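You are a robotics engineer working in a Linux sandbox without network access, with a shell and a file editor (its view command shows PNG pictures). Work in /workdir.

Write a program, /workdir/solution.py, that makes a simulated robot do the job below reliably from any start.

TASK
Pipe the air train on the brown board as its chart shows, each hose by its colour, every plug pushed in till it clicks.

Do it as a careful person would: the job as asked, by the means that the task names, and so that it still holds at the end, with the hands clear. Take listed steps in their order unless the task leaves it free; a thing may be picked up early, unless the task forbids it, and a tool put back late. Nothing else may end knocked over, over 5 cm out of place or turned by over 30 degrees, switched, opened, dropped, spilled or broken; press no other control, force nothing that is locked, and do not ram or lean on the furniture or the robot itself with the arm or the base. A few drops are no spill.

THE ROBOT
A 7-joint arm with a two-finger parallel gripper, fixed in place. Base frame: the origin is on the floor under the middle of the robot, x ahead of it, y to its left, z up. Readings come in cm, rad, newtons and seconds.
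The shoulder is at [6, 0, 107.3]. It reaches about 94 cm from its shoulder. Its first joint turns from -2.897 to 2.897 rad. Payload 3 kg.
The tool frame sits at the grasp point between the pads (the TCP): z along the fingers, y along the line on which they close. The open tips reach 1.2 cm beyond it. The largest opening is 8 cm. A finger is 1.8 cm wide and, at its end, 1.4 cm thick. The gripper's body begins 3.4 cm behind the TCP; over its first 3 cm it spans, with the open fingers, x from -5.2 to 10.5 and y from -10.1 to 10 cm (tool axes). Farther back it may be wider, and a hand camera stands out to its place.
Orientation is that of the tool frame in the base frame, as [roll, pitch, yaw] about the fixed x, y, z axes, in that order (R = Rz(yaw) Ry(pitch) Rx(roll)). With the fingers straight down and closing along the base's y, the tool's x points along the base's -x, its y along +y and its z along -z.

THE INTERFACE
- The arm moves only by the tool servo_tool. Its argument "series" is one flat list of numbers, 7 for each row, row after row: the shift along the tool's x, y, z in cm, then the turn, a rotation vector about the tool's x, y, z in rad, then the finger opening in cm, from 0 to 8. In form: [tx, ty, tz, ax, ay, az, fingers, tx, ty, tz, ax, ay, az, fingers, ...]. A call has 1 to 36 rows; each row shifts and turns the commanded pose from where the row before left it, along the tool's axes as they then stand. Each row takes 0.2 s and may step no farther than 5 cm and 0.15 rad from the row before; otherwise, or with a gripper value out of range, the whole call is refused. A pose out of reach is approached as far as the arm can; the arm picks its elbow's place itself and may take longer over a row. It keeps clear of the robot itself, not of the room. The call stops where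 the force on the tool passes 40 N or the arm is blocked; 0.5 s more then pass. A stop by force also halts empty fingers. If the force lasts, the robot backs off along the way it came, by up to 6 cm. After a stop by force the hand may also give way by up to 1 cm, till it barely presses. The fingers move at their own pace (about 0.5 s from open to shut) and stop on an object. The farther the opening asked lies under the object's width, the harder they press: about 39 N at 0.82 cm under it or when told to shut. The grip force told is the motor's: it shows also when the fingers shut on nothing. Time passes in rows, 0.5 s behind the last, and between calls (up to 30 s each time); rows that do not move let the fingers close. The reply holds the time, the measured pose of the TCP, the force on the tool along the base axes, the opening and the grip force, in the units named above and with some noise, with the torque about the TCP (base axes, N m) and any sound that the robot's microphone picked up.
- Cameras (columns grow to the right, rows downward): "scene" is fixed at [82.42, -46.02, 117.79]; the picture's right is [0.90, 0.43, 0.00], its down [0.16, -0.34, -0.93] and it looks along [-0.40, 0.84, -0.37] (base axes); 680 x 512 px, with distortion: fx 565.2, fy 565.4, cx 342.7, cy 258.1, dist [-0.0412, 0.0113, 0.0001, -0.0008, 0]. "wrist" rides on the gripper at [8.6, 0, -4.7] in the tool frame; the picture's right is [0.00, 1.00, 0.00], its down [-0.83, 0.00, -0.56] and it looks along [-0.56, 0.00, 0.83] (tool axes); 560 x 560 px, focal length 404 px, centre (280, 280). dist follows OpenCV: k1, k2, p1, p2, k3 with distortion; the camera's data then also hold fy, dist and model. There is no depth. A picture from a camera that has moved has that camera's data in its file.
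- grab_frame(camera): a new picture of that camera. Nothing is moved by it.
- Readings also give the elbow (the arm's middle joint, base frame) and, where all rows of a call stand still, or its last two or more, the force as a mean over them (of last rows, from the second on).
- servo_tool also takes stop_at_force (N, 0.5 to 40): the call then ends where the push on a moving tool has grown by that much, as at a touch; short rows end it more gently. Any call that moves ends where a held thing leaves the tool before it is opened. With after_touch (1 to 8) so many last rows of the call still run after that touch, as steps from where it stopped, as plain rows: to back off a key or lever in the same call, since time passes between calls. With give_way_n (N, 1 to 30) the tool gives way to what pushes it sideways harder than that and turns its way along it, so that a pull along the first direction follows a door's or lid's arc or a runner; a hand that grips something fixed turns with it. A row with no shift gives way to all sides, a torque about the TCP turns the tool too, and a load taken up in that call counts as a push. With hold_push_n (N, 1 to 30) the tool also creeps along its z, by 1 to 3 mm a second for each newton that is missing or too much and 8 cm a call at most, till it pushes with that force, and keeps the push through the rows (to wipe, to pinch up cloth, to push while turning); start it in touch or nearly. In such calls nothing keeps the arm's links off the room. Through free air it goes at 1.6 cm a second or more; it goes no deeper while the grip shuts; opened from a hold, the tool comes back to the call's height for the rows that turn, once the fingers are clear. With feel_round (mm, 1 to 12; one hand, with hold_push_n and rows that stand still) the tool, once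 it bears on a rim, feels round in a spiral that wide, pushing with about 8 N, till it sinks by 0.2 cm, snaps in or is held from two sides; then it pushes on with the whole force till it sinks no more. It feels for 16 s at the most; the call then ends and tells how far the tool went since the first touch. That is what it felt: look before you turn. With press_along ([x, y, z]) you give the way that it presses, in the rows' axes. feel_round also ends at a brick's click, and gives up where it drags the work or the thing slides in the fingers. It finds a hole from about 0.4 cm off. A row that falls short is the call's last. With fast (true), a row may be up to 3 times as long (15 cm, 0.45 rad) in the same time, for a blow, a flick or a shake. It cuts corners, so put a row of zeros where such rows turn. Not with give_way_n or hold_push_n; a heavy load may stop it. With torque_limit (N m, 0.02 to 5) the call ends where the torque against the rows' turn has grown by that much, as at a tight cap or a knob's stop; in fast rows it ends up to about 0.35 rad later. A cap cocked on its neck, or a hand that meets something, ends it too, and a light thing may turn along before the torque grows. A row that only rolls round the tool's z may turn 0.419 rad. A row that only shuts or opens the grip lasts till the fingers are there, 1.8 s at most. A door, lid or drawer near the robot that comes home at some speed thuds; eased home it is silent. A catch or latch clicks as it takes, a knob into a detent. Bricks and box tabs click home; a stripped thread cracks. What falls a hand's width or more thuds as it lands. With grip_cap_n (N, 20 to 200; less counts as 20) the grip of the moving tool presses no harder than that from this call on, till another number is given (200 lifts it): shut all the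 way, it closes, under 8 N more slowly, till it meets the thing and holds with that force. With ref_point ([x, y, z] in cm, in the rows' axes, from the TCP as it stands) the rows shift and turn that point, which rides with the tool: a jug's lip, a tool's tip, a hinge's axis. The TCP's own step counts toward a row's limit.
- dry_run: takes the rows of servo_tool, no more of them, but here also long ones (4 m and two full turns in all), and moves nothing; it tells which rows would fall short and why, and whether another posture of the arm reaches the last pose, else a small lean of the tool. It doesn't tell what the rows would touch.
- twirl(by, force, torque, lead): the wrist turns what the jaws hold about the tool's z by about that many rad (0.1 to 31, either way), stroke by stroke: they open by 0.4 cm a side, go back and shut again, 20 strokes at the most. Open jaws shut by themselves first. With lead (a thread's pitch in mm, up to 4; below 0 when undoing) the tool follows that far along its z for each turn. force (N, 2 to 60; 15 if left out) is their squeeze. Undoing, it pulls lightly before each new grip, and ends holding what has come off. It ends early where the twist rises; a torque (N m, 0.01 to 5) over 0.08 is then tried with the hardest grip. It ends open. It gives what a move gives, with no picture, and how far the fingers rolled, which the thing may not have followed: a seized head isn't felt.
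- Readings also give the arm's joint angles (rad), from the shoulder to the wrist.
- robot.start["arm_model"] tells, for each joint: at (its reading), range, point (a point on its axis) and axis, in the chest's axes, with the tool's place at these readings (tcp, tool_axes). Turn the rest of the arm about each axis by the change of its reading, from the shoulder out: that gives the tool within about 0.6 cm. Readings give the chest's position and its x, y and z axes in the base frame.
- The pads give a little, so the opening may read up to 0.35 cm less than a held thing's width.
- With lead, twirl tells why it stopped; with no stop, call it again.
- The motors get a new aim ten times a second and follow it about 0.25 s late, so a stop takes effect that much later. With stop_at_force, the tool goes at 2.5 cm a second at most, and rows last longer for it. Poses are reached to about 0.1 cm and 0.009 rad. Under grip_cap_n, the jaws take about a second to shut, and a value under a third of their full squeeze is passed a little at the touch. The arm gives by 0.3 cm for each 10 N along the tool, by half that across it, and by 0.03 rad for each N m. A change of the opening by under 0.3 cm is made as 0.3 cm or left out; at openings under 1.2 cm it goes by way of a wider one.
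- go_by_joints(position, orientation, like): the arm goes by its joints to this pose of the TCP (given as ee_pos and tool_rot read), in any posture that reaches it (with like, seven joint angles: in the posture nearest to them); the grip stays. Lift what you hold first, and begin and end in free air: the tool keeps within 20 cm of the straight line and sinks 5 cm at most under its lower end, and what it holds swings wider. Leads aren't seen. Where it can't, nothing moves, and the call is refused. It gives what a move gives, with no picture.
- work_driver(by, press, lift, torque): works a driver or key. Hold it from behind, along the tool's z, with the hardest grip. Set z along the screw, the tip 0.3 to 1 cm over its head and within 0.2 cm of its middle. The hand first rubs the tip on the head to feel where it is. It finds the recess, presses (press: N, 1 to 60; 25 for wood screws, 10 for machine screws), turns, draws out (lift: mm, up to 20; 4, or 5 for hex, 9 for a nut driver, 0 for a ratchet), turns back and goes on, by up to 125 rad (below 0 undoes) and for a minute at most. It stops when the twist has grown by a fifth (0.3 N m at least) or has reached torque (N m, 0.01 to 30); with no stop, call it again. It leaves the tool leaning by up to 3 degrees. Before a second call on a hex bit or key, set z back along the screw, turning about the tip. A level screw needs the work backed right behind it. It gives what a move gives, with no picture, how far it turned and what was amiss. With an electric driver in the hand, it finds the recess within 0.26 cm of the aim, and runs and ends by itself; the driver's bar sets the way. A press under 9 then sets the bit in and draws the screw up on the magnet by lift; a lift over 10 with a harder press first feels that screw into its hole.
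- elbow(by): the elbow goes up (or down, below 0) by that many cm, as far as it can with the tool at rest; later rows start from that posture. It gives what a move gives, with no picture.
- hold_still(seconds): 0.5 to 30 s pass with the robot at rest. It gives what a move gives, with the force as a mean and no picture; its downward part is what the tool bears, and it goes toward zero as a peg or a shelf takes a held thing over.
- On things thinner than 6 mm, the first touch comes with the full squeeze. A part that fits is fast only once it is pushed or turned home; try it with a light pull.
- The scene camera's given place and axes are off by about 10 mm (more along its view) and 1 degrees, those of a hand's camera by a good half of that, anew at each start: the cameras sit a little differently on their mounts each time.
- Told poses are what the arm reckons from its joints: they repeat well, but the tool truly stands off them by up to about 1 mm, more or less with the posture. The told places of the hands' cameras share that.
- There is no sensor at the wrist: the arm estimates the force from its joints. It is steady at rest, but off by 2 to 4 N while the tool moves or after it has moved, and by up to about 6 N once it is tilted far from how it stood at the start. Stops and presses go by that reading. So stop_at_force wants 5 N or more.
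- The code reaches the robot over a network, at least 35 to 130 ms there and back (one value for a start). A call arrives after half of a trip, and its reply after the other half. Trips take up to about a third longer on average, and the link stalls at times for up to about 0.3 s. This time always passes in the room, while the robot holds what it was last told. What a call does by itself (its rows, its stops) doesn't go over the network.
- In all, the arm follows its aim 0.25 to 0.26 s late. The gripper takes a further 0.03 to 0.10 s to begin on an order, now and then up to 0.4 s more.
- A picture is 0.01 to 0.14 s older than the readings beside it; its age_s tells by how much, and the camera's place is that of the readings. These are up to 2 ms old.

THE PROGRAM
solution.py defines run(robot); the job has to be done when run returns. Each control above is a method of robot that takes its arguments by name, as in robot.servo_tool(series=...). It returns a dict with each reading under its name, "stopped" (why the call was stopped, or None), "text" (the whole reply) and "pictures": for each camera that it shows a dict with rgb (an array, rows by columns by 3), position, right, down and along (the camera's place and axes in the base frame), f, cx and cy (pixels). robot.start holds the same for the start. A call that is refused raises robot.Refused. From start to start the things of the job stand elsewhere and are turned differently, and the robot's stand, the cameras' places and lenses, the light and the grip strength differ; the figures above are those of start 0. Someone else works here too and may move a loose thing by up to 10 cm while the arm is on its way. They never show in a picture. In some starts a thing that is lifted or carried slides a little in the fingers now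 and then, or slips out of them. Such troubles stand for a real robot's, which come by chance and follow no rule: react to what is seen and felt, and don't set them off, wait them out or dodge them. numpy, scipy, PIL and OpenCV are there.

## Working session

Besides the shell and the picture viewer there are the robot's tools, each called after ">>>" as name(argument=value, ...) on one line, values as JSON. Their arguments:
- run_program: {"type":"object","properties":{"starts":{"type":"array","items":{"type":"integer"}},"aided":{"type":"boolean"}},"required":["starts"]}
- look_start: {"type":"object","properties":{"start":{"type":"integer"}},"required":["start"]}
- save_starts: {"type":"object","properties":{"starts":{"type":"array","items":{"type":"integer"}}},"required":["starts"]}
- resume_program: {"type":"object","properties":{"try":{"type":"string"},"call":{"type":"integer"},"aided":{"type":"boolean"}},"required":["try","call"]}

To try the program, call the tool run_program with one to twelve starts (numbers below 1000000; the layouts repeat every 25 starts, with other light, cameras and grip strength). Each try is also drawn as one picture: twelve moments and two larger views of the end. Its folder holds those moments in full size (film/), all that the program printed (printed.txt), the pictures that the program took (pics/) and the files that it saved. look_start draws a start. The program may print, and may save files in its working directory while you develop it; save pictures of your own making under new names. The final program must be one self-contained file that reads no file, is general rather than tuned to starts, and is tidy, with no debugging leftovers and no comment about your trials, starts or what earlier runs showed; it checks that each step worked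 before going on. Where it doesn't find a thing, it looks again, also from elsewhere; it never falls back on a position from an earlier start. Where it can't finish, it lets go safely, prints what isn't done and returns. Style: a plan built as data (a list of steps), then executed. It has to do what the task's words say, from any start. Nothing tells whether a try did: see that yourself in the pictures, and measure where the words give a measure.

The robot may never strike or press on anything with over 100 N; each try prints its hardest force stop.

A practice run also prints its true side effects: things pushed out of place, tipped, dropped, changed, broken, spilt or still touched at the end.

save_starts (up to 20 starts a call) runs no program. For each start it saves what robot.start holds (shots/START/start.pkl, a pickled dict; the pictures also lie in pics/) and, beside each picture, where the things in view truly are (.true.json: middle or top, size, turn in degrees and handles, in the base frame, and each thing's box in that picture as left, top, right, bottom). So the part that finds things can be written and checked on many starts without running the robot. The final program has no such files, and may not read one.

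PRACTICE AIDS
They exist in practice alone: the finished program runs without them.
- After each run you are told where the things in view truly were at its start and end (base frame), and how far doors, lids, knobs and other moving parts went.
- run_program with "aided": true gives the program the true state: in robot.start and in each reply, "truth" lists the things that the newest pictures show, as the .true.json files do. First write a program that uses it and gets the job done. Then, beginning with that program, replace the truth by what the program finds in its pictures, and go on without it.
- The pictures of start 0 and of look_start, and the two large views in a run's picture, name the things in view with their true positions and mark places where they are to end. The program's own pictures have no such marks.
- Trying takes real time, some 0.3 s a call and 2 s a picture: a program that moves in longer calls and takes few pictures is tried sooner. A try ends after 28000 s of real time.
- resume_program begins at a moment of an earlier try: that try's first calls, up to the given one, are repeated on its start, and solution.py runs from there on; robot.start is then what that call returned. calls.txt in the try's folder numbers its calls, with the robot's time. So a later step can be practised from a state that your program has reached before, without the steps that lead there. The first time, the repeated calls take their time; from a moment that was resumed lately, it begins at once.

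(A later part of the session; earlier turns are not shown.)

```bash
cd /workdir && wc -l dev/src/* && cat dev/build.sh && cat dev/src/a_base.py dev/src/e_plugs.py
```

```text
    74 dev/src/a_base.py
   117 dev/src/b_kin.py
   115 dev/src/c_world.py
   189 dev/src/d_view.py
   344 dev/src/e_plugs.py
   210 dev/src/f_arm.py
   134 dev/src/g_grasp.py
   180 dev/src/h_job.py
   310 dev/src/i_choose.py
   248 dev/src/j_work.py
  1921 total
#!/bin/sh
cd /workdir; cat dev/src/[a-z]_*.py > solution.py; [ "$1" = final ] || cat dev/wrap.py >> solution.py; python3 -m py_compile solution.py && wc -l solution.py
"""Pipes the air train on the brown board: five hoses, each plug pushed in till it clicks.

Lengths are in cm, angles in rad. The board's frame has its origin on the table under FLOW IN:
s runs along the row of sockets to the right, d away from the robot, z up.
"""
import heapq
from collections import namedtuple
from contextlib import suppress
from functools import cached_property, lru_cache
from itertools import combinations, islice, permutations, product

import cv2
import numpy as np
from scipy.linalg import solveh_banded
from scipy.ndimage import map_coordinates
from scipy.optimize import least_squares
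from scipy.spatial import cKDTree
from scipy.spatial.transform import Rotation as Rot

UP = np.array([0.0, 0.0, 1.0])
TABLE = 74.0
CAMERA_AT = np.array([8.6, 0.0, -4.7])
CAMERA_TILT = np.radians(34.2)

Pose = namedtuple("Pose", "p R")


class Trouble(Exception):
    """A step did not work; its text says what was seen or felt."""


class NoWay(Trouble):
    """The arm can't get to a pose; it has come to no harm."""


def unit(v):
    v = np.asarray(v, float)
    return v / (np.linalg.norm(v, axis=-1, keepdims=True) + 1e-12)


def turn(rotvec):
    return Rot.from_rotvec(rotvec).as_matrix()


def frame(z, x):
    """Axes with the given z, and x as near to the given one as can be."""
    z = unit(z)
    x = unit(x - z * np.dot(x, z))
    return np.column_stack([x, np.cross(z, x), z])


def inverse(pose):
    return Pose(-pose.R.T @ pose.p, pose.R.T)


def compose(a, b):
    return Pose(a.p + a.R @ b.p, a.R @ b.R)


def raised(pose, height):
    return Pose(pose.p + height * UP, pose.R)


def between(a, b, shift, angle):
    """Poses from behind a up to b, in even steps no longer than shift and angle."""
    w = Rot.from_matrix(a.R.T @ b.R).as_rotvec()
    n = max(1, int(np.ceil(max(np.linalg.norm(b.p - a.p) / shift, np.linalg.norm(w) / angle))))
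    return [Pose(a.p + (b.p - a.p) * k / n, a.R @ turn(w * k / n)) for k in range(1, n + 1)]


def look_pose(target, direction, distance, top):
    """Tool pose whose camera looks at target along direction, the picture's top toward top."""
    R = frame(direction, np.asarray(top, float)) @ turn([0, CAMERA_TILT, 0])
    return Pose(target - distance * unit(direction) - R @ CAMERA_AT, R)


# ---------------------------------------------------------------- finding plugs and hoses

def stencil(backs, sides):
    return np.array([(back, side) for back in backs for side in sides], float)


# Spots on and round a plug's picture (back from the tip, sideways), and what they should show.
ROUND_PIN = np.r_[stencil([0.3, 0.8], [-0.6, 0.6]), stencil([-0.55], [-0.2, 0.2])]
LOOKS = [("brass", True, 0.2, stencil([0.2, 0.6, 1.0], [0])),
         ("own", False, 0.1, ROUND_PIN),
         ("either", False, 0.05, ROUND_PIN),
         ("own", True, 0.35, stencil([1.7, 2.3, 2.9, 3.5], [-0.52, 0, 0.52])),
         ("own", False, 0.15, np.r_[stencil([1.9, 2.6, 3.3], [-1.1, 1.1]), stencil([4.35, 5.0], [-0.8, 0.8])]),
         ("own", True, 0.15, stencil([4.2, 4.8, 5.5, 6.2], [0]))]


def sphere(count):
    z = np.linspace(-1, 1, count + 2)[1:-1]
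    angle = np.arange(count) * np.pi * (3 - np.sqrt(5))
    return np.c_[np.sqrt(1 - z * z) * np.cos(angle), np.sqrt(1 - z * z) * np.sin(angle), z]


def likeness(views, colour, tips, axes):
    """How much each of these places looks like a plug of that colour, from 0 to 1."""
    tips, axes = np.atleast_2d(tips, axes)
    total = np.zeros(len(tips))
    for kind, present, weight, spots in LOOKS:
        agree, seen = np.full(len(tips), 0.05), np.full(len(tips), 0.1)
        for view in views:
            sideways = unit(np.cross(axes, tips - view.camera.p))
            uv, _, clear = view.sight(tips[:, None] - spots[:, :1] * axes[:, None] + spots[:, 1:] * sideways[:, None])
            wanted = {"brass": ["brass"], "own": [colour], "either": ["brass", colour]}[kind]
            shown = np.max([sample(view.paints[c], uv) for c in wanted], axis=0)
            agree += (clear * (shown if present else 1 - shown)).mean(1)
            seen += clear.mean(1)
        total += weight * np.log(0.05 + 0.95 * agree / seen)
    return np.exp(total)


def carve(views, colour, box, least, step=0.35):
    """Points of the box at which all views that see them show the colour, and how thick it is there."""
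    points = lattice(box, step)
    thick, seen = np.zeros((2, len(points)))
    for view in views:
        uv, depth, clear = view.sight(points)
        here = sample(view.thickness(colour), uv) * depth / view.focal
        keep = ~clear | (here > least)
        points, thick, seen = points[keep], (thick + clear * np.minimum(here, 0.8))[keep], (seen + clear)[keep]
    keep = (seen >= min(2, len(views))) & (gap(points, OPAQUE) > 0)
    return points[keep], (thick / np.maximum(seen, 1))[keep]


def peaks(points, values, apart, most):
    """The points of highest value that lie no closer together than apart."""
    points, out = points[np.argsort(-values)], []
    while len(points) and len(out) < most:
        out.append(points[0])
        points = points[np.linalg.norm(points - points[0], axis=1) > apart]
    return np.reshape(out, (-1, 3))


def outline(plug, view):
    """Points on the plug's outline in this view, their outward directions, and which are brass."""
    sideways = unit(np.cross(plug.axis, plug.at(2.4) - view.camera.p))
    nearer = np.cross(plug.axis, sideways)
    rows = []
    for side in (-1, 1):
        rows += [(back, side * PIN_RADIUS, 0, side, True) for back in np.linspace(0.25, 1.0, 5)]
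        rows += [(back, side * BODY_RADIUS, 0, side, False) for back in np.linspace(1.6, 3.5, 11)]
        rows += [(back, side * (0.505 - 0.125 * (back - BODY_END)), 0, side, False) for back in (4.1, 4.3, 4.5)]
        rows += [(0, side * w, 0.2, 0, True) for w in (0.03, 0.08, 0.13)]
        rows += [(PIN_END, side * w, 0.72, 0, False) for w in (0.42, 0.5, 0.58)]
    back, lateral, rim, side, brass = np.array(rows).T
    facing = np.sign((view.camera.p - plug.at(back)) @ plug.axis)
    bulge = -facing * np.sqrt(np.maximum(rim ** 2 - lateral ** 2, 0))
    points = plug.at(back) + lateral[:, None] * sideways + bulge[:, None] * nearer
    return points, side[:, None] * sideways + (side == 0)[:, None] * plug.axis, brass > 0


def edges_near(plug, view, colour, reach):
    """Where the picture's edges lie next to the plug's outline: pixels, normals and their weights."""
    points, outward, brass = outline(plug, view)
    uv, depth, clear = view.sight(points)
    normals = unit(view.project(points + 0.1 * outward)[0] - uv)
    span = max(2.0, reach * view.focal / depth.mean())
    offsets = np.arange(-span - 1, span + 1.1, 0.5)
    lines = uv[:, None] + normals[:, None] * offsets[:, None]
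    level = np.where(brass[:, None], view.chroma("brass", lines), view.chroma(colour, lines))
    inside = np.where(brass, sample(view.paints["brass"], uv - normals * min(span, 4)),
                      sample(view.paints[colour], uv - normals * min(span, 4)))
    fall = level[:, :-2] - level[:, 2:]
    k, line = 1 + fall[:, 1:-1].argmax(1), np.arange(len(uv))
    before, top, after = fall[line, k - 1], fall[line, k], fall[line, k + 1]
    shift = offsets[k + 1] + 0.25 * np.clip((before - after) / np.minimum(before - 2 * top + after, -1e-6), -1, 1)
    weight = clear * (top >= np.maximum(before, after)) * ramp(top, 0.035, 0.05) * (0.4 + 0.6 * inside)
    return uv + normals * shift[:, None], normals, weight


def fit_plug(views, colour, plug):
    """The plug moved till its outline lies on the edges in the views."""
    for reach in (0.3, 0.2, 0.1, 0.05):
        edges = [edges_near(plug, view, colour, reach) for view in views]
        start, across = plug, frame(plug.axis, np.roll(plug.axis, 1) * [1, -1, 1] + 0.01)[:, :2]

        def shifted(x):
            axis = unit(start.axis + across @ x[3:])
            return Plug(start.at(2.4) + x[:3] + 2.4 * axis, axis)

        def misses(x):
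            moved = shifted(x)
            return np.concatenate([weight * ((view.project(outline(moved, view)[0])[0] - uv) * normals).sum(1)
                                   for view, (uv, normals, weight) in zip(views, edges)] + [x * 1.5])

        plug = shifted(least_squares(misses, np.zeros(5), loss="cauchy", f_scale=0.5 + 3 * reach, max_nfev=8).x)
    return plug


def rim(back, left, right, *radii):
    """Spots on a round edge: back from the tip, sideways, and toward the camera with the plug's face shown or not."""
    sides = np.linspace(left, right, 5)
    return np.column_stack([np.full(5, back), sides, *(np.sign(r) * np.sqrt(r * r - sides ** 2) for r in radii)])


# The edges of a plug in the fingers, each with its weight: those across it, and those along it.
RIMS = [(1.5, rim(0.04, -0.13, 0.13, -0.2, 0.2)), (1.5, rim(PIN_END, -0.18, 0.18, PIN_RADIUS, 0.72)),
        (1.0, rim(3.72, -0.25, 0.25, 0.74, 0.74)),
        *((weight, rim(back, 0.35 * side, 0.6 * side, shown, abs(shown))) for side in (-1, 1)
          for weight, back, shown in [(1.0, 1.42, -0.72), (0.8, 1.43, 0.72), (0.7, 3.72, 0.74)])]
FLANKS = [(0.55, np.linspace([back, side * r, 0, 0], [back + 0.5, side * (r - taper), 0, 0], 5)) for side in (-1, 1)
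          for back, r, taper in [(0.15, PIN_RADIUS, 0), (0.7, PIN_RADIUS, 0), (1.7, 0.745, 0), (4.1, 0.47, 0.06)]]


def sharpness(view, blur, tips, axes):
    """How sharply the picture shows the edges of an upright plug at each of these places, on a log scale."""
    image = cv2.GaussianBlur(view.rgb.astype(np.float32), (0, 0), blur) / white_of(view.rgb).astype(np.float32)
    toward = view.camera.p - tips + PIN_END * axes
    sideways, shown = unit(np.cross(axes, toward)), (toward * axes).sum(1) > 0
    spans, total = np.stack([-axes, sideways, np.cross(sideways, axes)], 1), 0.0
    for edges, slope in zip([RIMS, FLANKS], np.gradient(np.log(image + 0.06), axis=(0, 1))):
        for weight, spots in edges:
            points = tips[:, None] + np.where(shown[:, None, None], spots[:, :3], spots[:, [0, 1, 3]]) @ spans
            step = cv2.remap(slope, view.project(points)[0].astype(np.float32), None, cv2.INTER_LINEAR).mean(1)
            total += weight * np.log1p(np.linalg.norm(step, axis=1) * blur / 0.024)
    return total


def fit_held(view, expected):
    """The plug between the fingers, which may have slid and turned there; and how sharply it shows."""
    ray, random = unit(expected.at(2.4) - view.camera.p), np.random.default_rng(0)
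    across = frame(expected.axis, ray).T[:2]

    def changed(x):
        axes = unit(expected.axis + x[:, 3:] @ across)
        return expected.at(2.4) + x[:, :3] @ [ray, across[1], expected.axis] + 2.4 * axes, axes

    tries = random.normal(0, [0.35, 0.08, 0.6, 0.15, 0.04], (4000, 5)) * random.choice([0.4, 1, 1.5], (4000, 1))
    for scale in 0.7 ** np.arange(9):
        sharp = sharpness(view, max(0.8, 2 * scale), *changed(tries))
        score = sharp - 0.2 * np.log1p((tries / [0.15, 0.12, 0.2, 0.05, 0.03]) ** 2).sum(1)
        best = tries[np.argsort(-score)[:max(5, int(60 * scale))]]
        steps = scale * random.normal(0, [0.2, 0.05, 0.06, 0.07, 0.025], (1200, 5))
        tries = np.vstack([best, random.choice(best, 1200) + steps])
    return Plug(*(x[0] for x in changed(best))), sharp.max()


def best_near(views, colour, plug, spread):
    """The most plug-like place round the given one, by a random search that narrows."""
    random = np.random.default_rng(0)
    middle, axis = plug.at(2.4), plug.axis
    for scale in spread * 0.65 ** np.arange(5):
        axes = np.vstack([axis, unit(axis + random.normal(0, 0.4 * scale, (120, 3)))])
        middles = np.vstack([middle, middle + random.normal(0, scale, (120, 3))])
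        top = np.argsort(-likeness(views, colour, middles + 2.4 * axes, axes))[:6]
        middle, axis = middles[top].mean(0), unit(axes[top].mean(0))
    return Plug(middle + 2.4 * axis, axis)


def last_look(views, view, colour, plug):
    """The plug as one more view shows it, or None if it is gone. One that hangs may have swung aside."""
    if likeness([view], colour, *plug) > 0.55:
        return fit_plug(views + [view], colour, best_near(views + [view], colour, plug, 0.25))
    tips = plug.tip + np.outer(np.linspace(-1.2, 1.2, 25), unit(np.cross(plug.axis, plug.tip - view.camera.p)))
    scores = likeness([view], colour, tips, np.tile(plug.axis, (25, 1)))
    return Plug(tips[scores.argmax()], plug.axis) if plug.axis[2] < -0.7 and scores.max() > 0.55 else None


def find_plugs(views, colour, box):
    """The plugs of that colour that lie or hang in the box, the clearest first."""
    points, thick = carve(views, colour, box, 0.3)
    for view in views:
        uv, depth, clear = view.sight(points)
        to_brass = cv2.distanceTransform((view.paints["brass"] < 0.5).astype(np.uint8), cv2.DIST_L2, 3)
        thick = thick - 0.2 * (clear & (sample(to_brass, uv) * depth / view.focal > 2.2))
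    axes = np.repeat(sphere(150)[:120], 3, axis=0)
    guesses = []
    for middle in peaks(points, thick, 0.9, 40):
        tips = middle + np.tile([2.0, 2.6, 3.2], 120)[:, None] * axes
        score = likeness(views, colour, tips, axes)
        guesses.append((score.max(), Plug(tips[score.argmax()], axes[score.argmax()])))
    found = []
    for score, plug in sorted(guesses, key=lambda g: -g[0])[:10]:
        if score > 0.4 and all(np.linalg.norm(plug.at(2.6) - other.at(2.6)) > 1.1 for _, other in found):
            plug = fit_plug(views, colour, best_near(views, colour, plug, 0.4))
            found.append((likeness(views, colour, *plug)[0], plug))
    plugs = []
    for score, plug in sorted(found, key=lambda f: -f[0]):
        if score > 0.68 and all(np.linalg.norm(plug.at(2.6) - other.at(2.6)) > 1.35 for other in plugs):
            plugs.append(plug)
    return plugs


def misfit(views, colour, points):
    """How badly each point fits the middle line of a hose of that colour, from 0 to 1."""
    total, seen = np.full(points.shape[:-1], 0.14), np.full(points.shape[:-1], 0.3)
    for view in views:
        uv, depth, clear = view.sight(points)
        thick = (sample(view.thickness(colour), uv) - 0.5) * depth / view.focal
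        off = np.maximum(np.maximum(HOSE_RADIUS - thick, thick - 0.9), 0)
        weight = clear * (1 - 0.8 * sample(view.foreign(colour), uv))
        total += weight * off ** 2 / (off ** 2 + 0.3 ** 2)
        seen += weight
    return total / seen


BENDS = np.array([(size * np.cos(angle), size * np.sin(angle))
                  for size, count in [(0, 1), (0.1, 6), (0.22, 10), (0.38, 14), (0.58, 18)]
                  for angle in np.linspace(0, 2 * np.pi, count, endpoint=False)])


def trace(views, colour, start, direction):
    """The hose's middle line from start on, a point for each cm, by a search that keeps its best tries."""
    lines = start + lattice((-0.15, 0.15) * 3, 0.15)[:, None]
    ways, costs = np.tile(direction, (len(lines), 1)), np.zeros(len(lines))
    least, best = 0.0, start[None]
    while lines.shape[1] <= HOSE_LENGTH and costs.min() < least + 4:
        across = unit(np.cross(ways, [0.01, 0.02, 1.0]))
        onward = unit(ways[:, None] + BENDS @ np.stack([across, np.cross(ways, across)], 1))
        points = lines[:, -1:] + onward
        sunk = np.maximum(0.25 - gap(points, OPAQUE + [BOARD, TABLE_TOP]), 0)
        total = costs[:, None] + misfit(views, colour, points) + misfit(views, colour, points - onward / 2) - 0.9
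        total += 0.9 * (BENDS ** 2).sum(1) + 3 * sunk + 0.03 * np.clip(points[..., 2], 0, 1.2)
        i, j = np.unravel_index(np.argsort(total, axis=None)[:1500], total.shape)
        unlike = np.sort(np.unique(np.round(np.c_[points[i, j], onward[i, j]] / 0.2), axis=0, return_index=True)[1])
        i, j = i[unlike[:120]], j[unlike[:120]]
        lines, ways, costs = np.concatenate([lines[i], points[i, j][:, None]], 1), onward[i, j], total[i, j]
        if costs[0] < least:
            least, best = costs[0], lines[0]
    return best


class End(namedtuple("End", "plug line")):
    """A loose plug (None where it doesn't show), and the hose's middle line from there on."""

    @property
    def balls(self):
        """Points along plug and hose, each with its radius."""
        rows = [(*point, HOSE_RADIUS) for point in self.line]
        for back, radius in [(0.3, 0.3), (1.9, 0.75), (2.6, 0.75), (3.3, 0.75), (4.2, 0.45)] if self.plug else []:
            rows.append((*self.plug.at(back), radius))
        return np.array(rows)

    def without_stretch(self, balls, middle):
        """The balls that aren't on this plug or hose within 5 cm either way from that point of it."""
        spine = np.vstack([self.plug.at(np.arange(5.0)), self.line]) if self.plug else self.line
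        k = np.linalg.norm(spine - middle, axis=1).argmin()
        spine = spine[max(0, k - 5):k + 6]
        return balls[cKDTree(np.linspace(spine[:-1], spine[1:], 5).reshape(-1, 3)).query(balls[:, :3])[0] > 0.5]

    @property
    def turns(self):
        """How far the lying hose has turned to the right of its plug, at each cm."""
        steps = np.vstack([-self.plug.axis, np.diff(self.line, axis=0)])
        bearings = np.unwrap(np.arctan2(steps[:, 1], steps[:, 0]))
        return bearings[0] - bearings[1:]

    @property
    def side(self):
        """1 if the hose bends to the right from here on, -1 if to the left."""
        return np.copysign(1, self.turns[:27][-1]) if self.plug else 1.0

    @property
    def hang(self):
        """If this lying plug were held upright, where the other one would hang: to the right, ahead and up.

        The hose tends to the shape in which it lies, and the other plug's weight bends it.
        """
        rest = leans = self.turns
        if len(rest) < HOSE_LENGTH - 2 or self.line[:, 2].min() < -2:
            return np.array([self.side * HANG_ASIDE, 0, -HANG_LOWER])
        lengths = np.r_[np.ones(len(rest) - 1), 2.4]
        for _ in range(100):
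            moments = np.cumsum((lengths * np.sin(leans))[::-1])[::-1]
            leans = 0.7 * leans + 0.3 * (rest + np.cumsum(moments) / HOSE_STIFFNESS)
        hang = np.array([0.88 * lengths @ np.sin(leans), 0, lengths @ np.cos(leans) + 0.3])
        return np.clip(hang, (-8.5, 0, -12), (8.5, 0, -4))

    def moved(self, pose):
        return End(self.plug and self.plug.moved(pose), pose.p + self.line @ pose.R.T)


def apart_from_units(points):
    """Whether the points keep from the parts on the board, which have the hoses' colours too."""
    return gap(points, OPAQUE + COLUMNS + [BOARD, CHART_STAND]) > 1.5


def find_line(views, colour, box):
    """The longest stretch of a hose of that colour that shows in the box."""
    points, _ = carve(views, colour, box, 0.12, 0.4)
    points = points[apart_from_units(points)]
    if colour == "black":
        points = points[(inland(points) > 2) & (np.linalg.norm(points - PUMP_OUTLET, axis=1) < HOSE_LENGTH - 5)]
    ways, lines = sphere(200), [points[:0]]
    for seed in peaks(points, -misfit(views, colour, points), 5.0, 3):
        way = ways[misfit(views, colour, seed + np.multiply.outer([-2, -1, 1, 2], ways)).sum(0).argmin()]
        lines.append(np.vstack([trace(views, colour, seed, -way)[::-1], trace(views, colour, seed, way)[1:]]))
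    return max(lines, key=lambda line: (misfit(views, colour, line) < 0.3).sum())


def find_ends(views, colour, box, solids, most):
    """The loose ends of that colour's hose in the box."""
    ends = []
    for plug in find_plugs(views, colour, box):
        if len(ends) == most or gap(plug.at(2.6), solids) < 0.2 or plug.axis[2] > 0.7:
            continue
        if colour == "black" and not apart_from_units(plug.at(2.6)):
            continue
        if ends:
            apart = np.linalg.norm(ends[0].line - plug.at(SLEEVE_END), axis=1)
            if apart[-3:].min() > 2 if len(apart) > HOSE_LENGTH - 2 else apart.min() < 1:
                continue
        line = trace(views, colour, plug.at(SLEEVE_END), -plug.axis)
        ends += [End(plug, line)] if len(line) > 8 else []
    return ends


def hidden_by(views, colour, ends):
    """About how many cm of a hose the one of that colour covers in the views."""
    points, hidden, seen = ends[0].line, 0.0, 0.1
    for view in views:
        uv, _, clear = view.sight(points)
        hidden, seen = hidden + clear * sample(view.paints[colour], uv), seen + clear
    return (hidden / seen).sum()
```

```bash
cd /workdir && cat dev/src/c_world.py dev/src/d_view.py
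```

```text
# ---------------------------------------------------------------- the workplace, in the board's frame

# Socket faces: place along the row, and height over the table.
SOCKETS = {name: np.array([s, 0.0, z]) for name, s, z in [
    ("FLOW IN", 0.0, 9.6), ("FLOW OUT", 3.8, 9.6), ("DRYER IN", 8.6, 11.1), ("DRYER OUT", 12.4, 11.1),
    ("TRAP IN", 17.2, 9.1), ("TRAP OUT", 21.0, 9.1), ("FOAM IN", 25.8, 11.1), ("FOAM OUT", 29.6, 11.1),
    ("METER IN", 36.3, 9.1)]}
PUMP_OUTLET = np.array([-9.0, -1.5, 6.5])

# Boxes as s, d and z ranges.
HEADS = [(s - 3.6, s + 3.6, -3.2, 1.65, z - 2.2, z)
         for s, z in [(1.9, 9.6), (10.5, 11.1), (19.1, 9.1), (27.7, 11.1), (36.3, 9.1)]]
OPAQUE = HEADS + [(32.9, 39.7, -3.2, 1.65, 0, 7), (-10.4, -3.5, -3.9, 2.9, 0, 6), (0.0, 3.8, -2.3, 1.5, 0, 7.4)]
COLUMNS = [(s - r * wide, s + r * wide, -0.7 - r * deep, -0.7 + r * deep, 0, top) for s in (10.5, 19.1, 27.7)
           for r, top in [(1.85, 9), (2.85, 1.9)] for wide, deep in [(1, 0.4), (0.75, 0.75), (0.4, 1)]]
BOARD = (-11.5, 41.0, -5.5, 4.5, 0, 1.2)
CHART_STAND = (-18.0, 46.0, 7.0, 35.0, 0, 27.0)
TABLE_TOP = (-42.0, 76.0, -20.5, 30.0, -5.0, 0.0)
WALL = (-99.0, -44.0, -150.0, 99.0, -74.0, 150.0)
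# The table comes first.
SOLIDS = np.array([(-99, 150, -20.5, 99, -20, 0), BOARD, CHART_STAND, WALL, *OPAQUE, *COLUMNS], float)

# A plug along its axis, from the tip: brass pin, eight-sided body, conical sleeve.
PIN_END, BODY_END, SLEEVE_END = 1.4, 3.75, 4.8
PIN_RADIUS, BODY_RADIUS, HOSE_RADIUS = 0.275, 0.775, 0.32
# A hose's length, and its bending stiffness over a plug's weight.
HOSE_LENGTH, HOSE_STIFFNESS = 37, 85.0
# With one plug upright, the hose stands as an arch, and its other plug hangs about this far aside and lower.
HANG_ASIDE, HANG_LOWER = 5.8, 6.5


class Plug(namedtuple("Plug", "tip axis")):
    """A plug's tip, and the way that it points."""

    def at(self, back):
        return self.tip - np.multiply.outer(back, self.axis)

    def moved(self, pose):
        return Plug(pose.p + pose.R @ self.tip, pose.R @ self.axis)


def heading(yaw):
    """The level direction that is turned left by yaw from straight away from the robot."""
    return np.array([-np.sin(yaw), np.cos(yaw), 0.0])


def gap(points, boxes):
    """Distance of each point from the nearest box; below zero inside one."""
    sides = np.reshape(boxes, (-1, 3, 2)).transpose(1, 2, 0)
    out = [np.maximum(low - x[..., None], x[..., None] - high)
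           for x, (low, high) in zip(np.moveaxis(points, -1, 0), sides)]
    return (np.sqrt(sum(np.maximum(x, 0) ** 2 for x in out)) + np.minimum(np.max(out, 0), 0)).min(-1)


def inland(points):
    """How far each point lies from the table's front and side edges."""
    s, d = points[..., 0], points[..., 1]
    return np.min([s - TABLE_TOP[0], TABLE_TOP[1] - s, d - TABLE_TOP[2]], 0)


def lattice(box, step):
    """Points that fill a box, no farther apart than step."""
    sides = [np.linspace(a, b, int(np.ceil((b - a) / step)) + 1) for a, b in np.reshape(box, (3, 2))]
    return np.stack(np.meshgrid(*sides, indexing="ij"), -1).reshape(-1, 3)


def arch(a, b):
    """Points along a hose that stands on two upright plugs."""
    rise, t = (HOSE_LENGTH - 0.6 * np.linalg.norm(b - a)) / 1.55 * UP, np.linspace(0, 1, 30)[:, None]
    return (1 - t) ** 3 * a + 3 * t * (1 - t) * ((1 - t) * a + t * b + rise) + t ** 3 * b


@lru_cache
def wires(boxes, step):
    """Points along the edges of the boxes."""
    points = [(lattice(box, step), np.reshape(box, (3, 2))) for box in boxes]
    return np.vstack([x[np.isclose(x[..., None], ends).any(2).sum(1) > 1] for x, ends in points])


def placed(points, p, R):
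    """Points given in the tool's axes, for one pose or for many."""
    return np.asarray(p)[..., None, :] + points @ np.swapaxes(R, -1, -2)


def clearance(boxes, step, p, R, solids):
    """How far boxes of the hand keep from the solids, with the tool at one place or several; 2 cm at the most."""
    points, sides = placed(wires(boxes, step), p, R).reshape(-1, 3), np.reshape(solids, (-1, 3, 2))
    sides = sides[((sides[..., 0] < points.max(0) + 2) & (sides[..., 1] > points.min(0) - 2)).all(1)]
    if not len(sides):
        return 2.0
    corners = sides[:, range(3), list(product((0, 1), repeat=3))].reshape(-1, 1, 3)
    return min(2.0, gap(points, sides).min(), gap((corners - p) @ R, boxes).min())


def finger_boxes(opening):
    """The two fingers in the tool's axes."""
    return tuple((-0.9, 0.9, *sorted([side * opening / 2, side * (opening / 2 + thick)]), z0, z1)
                 for side in (-1, 1) for thick, z0, z1 in [(1.4, -0.6, 1.2), (2.0, -1.5, -0.6), (2.55, -3.4, -1.5)])


# The gripper's body, the camera on its stalk, and the wrist.
PALM_BOXES = ((-2.0, 2.0, -10.1, 10.1, -7.0, -3.4), (-3.1, 3.1, -10.1, 10.1, -10.0, -7.0),
              (-5.2, -2.7, -1.6, 1.6, -8.3, -4.6), (3.0, 7.2, -1.0, 1.0, -9.5, -7.5),
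              (7.2, 9.8, -1.5, 1.5, -7.8, -4.9), (9.8, 10.5, -1.5, 1.5, -7.5, -6.0))
WRIST_BOX = (-5.0, 5.0, -5.0, 5.0, -25.0, -10.0)


def hand_points(opening):
    return wires((*finger_boxes(opening), *PALM_BOXES, WRIST_BOX), 2.6)


def lowest_tip(pose, opening):
    return placed(wires(finger_boxes(opening), 9), *pose)[:, 2].min()


# ---------------------------------------------------------------- pictures

# Hue and its leeway in degrees, least saturation, and the mix of R, G, B that is zero on grey.
PAINTS = {"red": (1, 9, 0.36, (1, -0.5, -0.5)), "yellow": (45, 12, 0.45, (0.5, 0.5, -1)),
          "green": (131, 20, 0.30, (-0.5, 1, -0.5)), "blue": (224, 10, 0.42, (-0.5, -0.5, 1)),
          "brass": (33, 9, 0.75, (0.5, 0.5, -1))}


def ramp(x, at, width):
    return np.clip((x - at) / width + 0.5, 0, 1)


def sample(image, uv):
    return map_coordinates(image, [uv[..., 1], uv[..., 0]], order=1, mode="nearest")


def white_of(rgb):
    """The colour that grey things have in this picture."""
    pixels = rgb[::4, ::4].reshape(-1, 3).astype(float)
    top = pixels.max(1)
    grey = pixels[(np.ptp(pixels, axis=1) < 0.25 * top) & (top > 60) & (top < 240)]
    return np.median(grey / grey.mean(1, keepdims=True), 0) * np.median(grey)


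def told_pose(picture):
    axes = np.column_stack([picture[k] for k in ("right", "down", "along")])
    return Pose(np.array(picture["position"], float), Rot.from_matrix(axes).as_matrix())


class View:
    """A picture of the hand camera, with the camera's true pose and the tool's."""

    def __init__(self, picture, camera, tool, opening):
        self.rgb, self.camera, self.tool, self.opening = picture["rgb"], camera, tool, opening
        self.focal, self.centre = picture["f"], np.array([picture["cx"], picture["cy"]]) - 0.5
        self._thickness, self._foreign = {}, {}

    def project(self, points):
        """Pixels and depths."""
        local = (points - self.camera.p) @ self.camera.R
        depth = np.maximum(local[..., 2], 0.01)
        return self.centre + self.focal * local[..., :2] / depth[..., None], depth

    def rays(self, uv):
        return np.concatenate([(uv - self.centre) / self.focal, np.ones_like(uv[..., :1])], -1) @ self.camera.R.T

    @cached_property
    def balanced(self):
        """The picture with grey things at 1. What bright light has cut off from yellow and blue is made up for."""
        red, green, blue = cv2.split(self.rgb.astype(np.float32))
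        red += ramp(red, 240, 20) * np.maximum(0, blue + (green - blue) / 0.72 - red)
        blue += ramp(blue, 245, 15) * np.clip(red + (green - red) / 0.3 - blue, 0, 60)
        return cv2.GaussianBlur(cv2.merge([red, green, blue]), (0, 0), 0.7) / white_of(self.rgb).astype(np.float32)

    @cached_property
    def horizon(self):
        """For every fourth pixel, the depth at which a finger or a unit blocks the sight."""
        rows, columns = self.rgb.shape[:2]
        rays = self.rays(np.stack(np.meshgrid(np.arange(0, columns, 4), np.arange(0, rows, 4)), -1) + 1.5)
        nearest = np.full(rays.shape[:2], np.inf)
        for boxes, pose in [(OPAQUE, Pose(np.zeros(3), np.eye(3))), (finger_boxes(self.opening), self.tool)]:
            eye, slopes = (self.camera.p - pose.p) @ pose.R, 1 / (rays @ pose.R + 1e-9)
            for box in np.reshape(boxes, (-1, 3, 2)):
                a, b = (box[:, 0] - eye) * slopes, (box[:, 1] - eye) * slopes
                enter, leave = np.minimum(a, b).max(-1), np.maximum(a, b).min(-1)
                nearest = np.where((enter < leave) & (enter > 0), np.minimum(nearest, enter), nearest)
        return nearest

    def sight(self, points):
        """Pixels and depths of the points, and whether each is in plain view."""
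        uv, depth = self.project(points)
        inside = (uv > 1).all(-1) & (uv < np.array(self.rgb.shape[1::-1]) - 2).all(-1) & (depth > 2)
        cell = (uv * inside[..., None] / 4).astype(int)
        return uv, depth, inside & (depth < self.horizon[cell[..., 1], cell[..., 0]] + 0.5)

    @cached_property
    def paints(self):
        """For each colour, how surely each pixel has it, from 0 to 1."""
        hue, saturation, value = cv2.split(cv2.cvtColor(self.balanced, cv2.COLOR_RGB2HSV))
        paints = {"black": ramp(-value, -0.52, 0.16) * ramp(-saturation * value, -0.11, 0.06)}
        for colour, (middle, leeway, least, _) in PAINTS.items():
            off = np.abs((hue - middle + 180) % 360 - 180)
            paints[colour] = ramp(-off, -leeway, 6) * ramp(saturation, least, 0.2) * ramp(value, 0.08, 0.06)
        return {**paints, "brass": np.maximum(paints["brass"], paints["yellow"])}

    def chroma(self, colour, uv):
        """At these pixels, a level that steps down evenly across the outline of a thing of that colour."""
        mix = PAINTS[colour][3] if colour in PAINTS else (-0.25, -0.25, -0.25)
        return sum(share * sample(self.balanced[..., k], uv) for k, share in enumerate(mix))

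    def thickness(self, colour):
        """Each pixel's distance from the outline of that colour's patches; below zero outside them."""
        if colour not in self._thickness:
            mask = (self.paints[colour] > 0.4).astype(np.uint8)
            inside, outside = (cv2.distanceTransform(part, cv2.DIST_L2, 5) for part in (mask, 1 - mask))
            self._thickness = {colour: inside - np.minimum(outside, 999) + 1 - mask}
        return self._thickness[colour]

    def foreign(self, colour):
        """How surely a hose of another colour covers each pixel."""
        if colour not in self._foreign:
            others = [paint for other, paint in self.paints.items() if other not in (colour, "brass")]
            self._foreign = {colour: cv2.dilate(np.max(others, axis=0), np.ones((3, 3)))}
        return self._foreign[colour]


# ---------------------------------------------------------------- finding the board

def ring_centre(blue, outline):
    """The middle of the ring with that rough outline, if it lies round a dark hole on a white face; else None."""
    centre, (a, b), slant = cv2.fitEllipse(outline)
    if min(a, b) <= 0.3 * max(a, b) or abs(cv2.contourArea(outline) / (np.pi * a * b / 4) - 1) > 0.12:
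        return None
    angles, radii = np.linspace(0, 2 * np.pi, 48, endpoint=False), np.linspace(0, 1.5, 61)
    spokes = np.c_[a / 2 * np.cos(angles), b / 2 * np.sin(angles)] @ turn(UP * np.radians(slant))[:2, :2].T
    light = sample(blue, centre + spokes[:, None] * radii[:, None])
    profile = np.median(light, 0)
    ring = 30 + profile[30:42].argmin()
    white, brass = profile[54:58].mean(), profile[ring]
    half = (white + brass) / 2
    step = ring + np.argmax(light[:, ring:] > half, axis=1)
    k = np.flatnonzero(step > ring)
    if profile[:8].mean() > 0.65 * white or white < 1.25 * brass or len(k) < 44:
        return None
    before, after = light[k, step[k] - 1], light[k, step[k]]
    rim = centre + spokes[k] * (radii[step[k] - 1] + 0.025 * (half - before) / (after - before))[:, None]
    return np.array(cv2.fitEllipse(rim.astype(np.float32))[0])


def find_rings(view):
    """Pixel centres of the sockets' brass rings. The softer the picture, the paler they are."""
    red, green, blue = cv2.split(view.balanced)
    warmth, centres = (red - blue) / (red + blue + 0.14) * (red + green + blue > 0.84), []
    for least in (0.2, 0.16, 0.125, 0.095, 0.07):
        outlines, family = cv2.findContours((warmth > least).astype(np.uint8), cv2.RETR_CCOMP, cv2.CHAIN_APPROX_NONE)
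        for outline, (_, _, child, parent) in zip(outlines, family[0] if outlines else []):
            centre = ring_centre(blue, outline) if parent < 0 <= child and 20 < len(outline) < 300 else None
            if centre is not None and all(np.linalg.norm(centre - other) > 5 for other in centres):
                centres.append(centre)
    return np.reshape(centres, (-1, 2))


def guess_board(view, shoulder):
    """The board's pose from one picture of most of its sockets, or None."""
    row, rings = np.array(list(SOCKETS.values())), find_rings(view)
    if len(rings) < 6:
        return None
    rays, eye = view.rays(rings), view.camera.p
    spots = eye[:2] + rays[:, None, :2] * ((TABLE + row[:, 2] - eye[2]) / rays[:, None, 2])[..., None]
    best, pose = 5.5, None
    for (i, j), (a, b) in product(permutations(range(len(rings)), 2), combinations(range(len(row)), 2)):
        along = (spots[j, b] - spots[i, a]) / (row[b, 0] - row[a, 0])
        scale, first = np.linalg.norm(along), spots[i, a] - along * row[a, 0]
        if abs(scale - 1) > 0.07 or (first - shoulder[:2]) @ [-along[1], along[0]] < 0:
            continue
        misses = np.linalg.norm(spots - (first + row[:, :1] * along), axis=2).min(1)
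        votes = np.exp(-(misses / 0.3) ** 2).sum()
        if votes > best:
            middle = row[:, 0].mean() * (along - unit(along))
            best, pose = votes, Pose(np.r_[first + middle, TABLE], frame(UP, np.r_[along, 0]))
    return pose


def match_rings(view, leeway):
    """The sockets that the view shows, and the pixel of each."""
    row, rings = np.array(list(SOCKETS.values())), find_rings(view)
    misses = np.linalg.norm(np.cross(row - view.camera.p, unit(view.rays(rings))[:, None]), axis=2)
    near = misses.min(1) < leeway
    return row[misses.argmin(1)[near]], rings[near]


def calibrate(views):
    """Corrections to the camera's mount and to the board's pose, from the sockets in several views."""
    seen = [(view, *match_rings(view, 1.8)) for view in views]

    def misses(x):
        out = [x[:3] / 0.6 * 0.3, x[3:6] / 0.012 * 0.3, x[8:9] / 0.5 * 0.3]
        for view, sockets, pixels in seen:
            camera = compose(view.camera, Pose(x[:3], turn(x[3:6])))
            local = (sockets @ turn(UP * x[9]).T + x[6:9] - camera.p) @ camera.R
            out.append((view.centre + view.focal * local[:, :2] / local[:, 2:] - pixels).ravel())
        return np.concatenate(out)

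    fit = least_squares(misses, np.zeros(10), loss="soft_l1", f_scale=0.5)
    if sum(len(pixels) for _, _, pixels in seen) < 25 or np.median(np.abs(fit.fun)) > 1.5:
        raise Trouble("the sockets in the pictures don't agree")
    return Pose(fit.x[:3], turn(fit.x[3:6])), Pose(fit.x[6:9], turn(UP * fit.x[9]))
```

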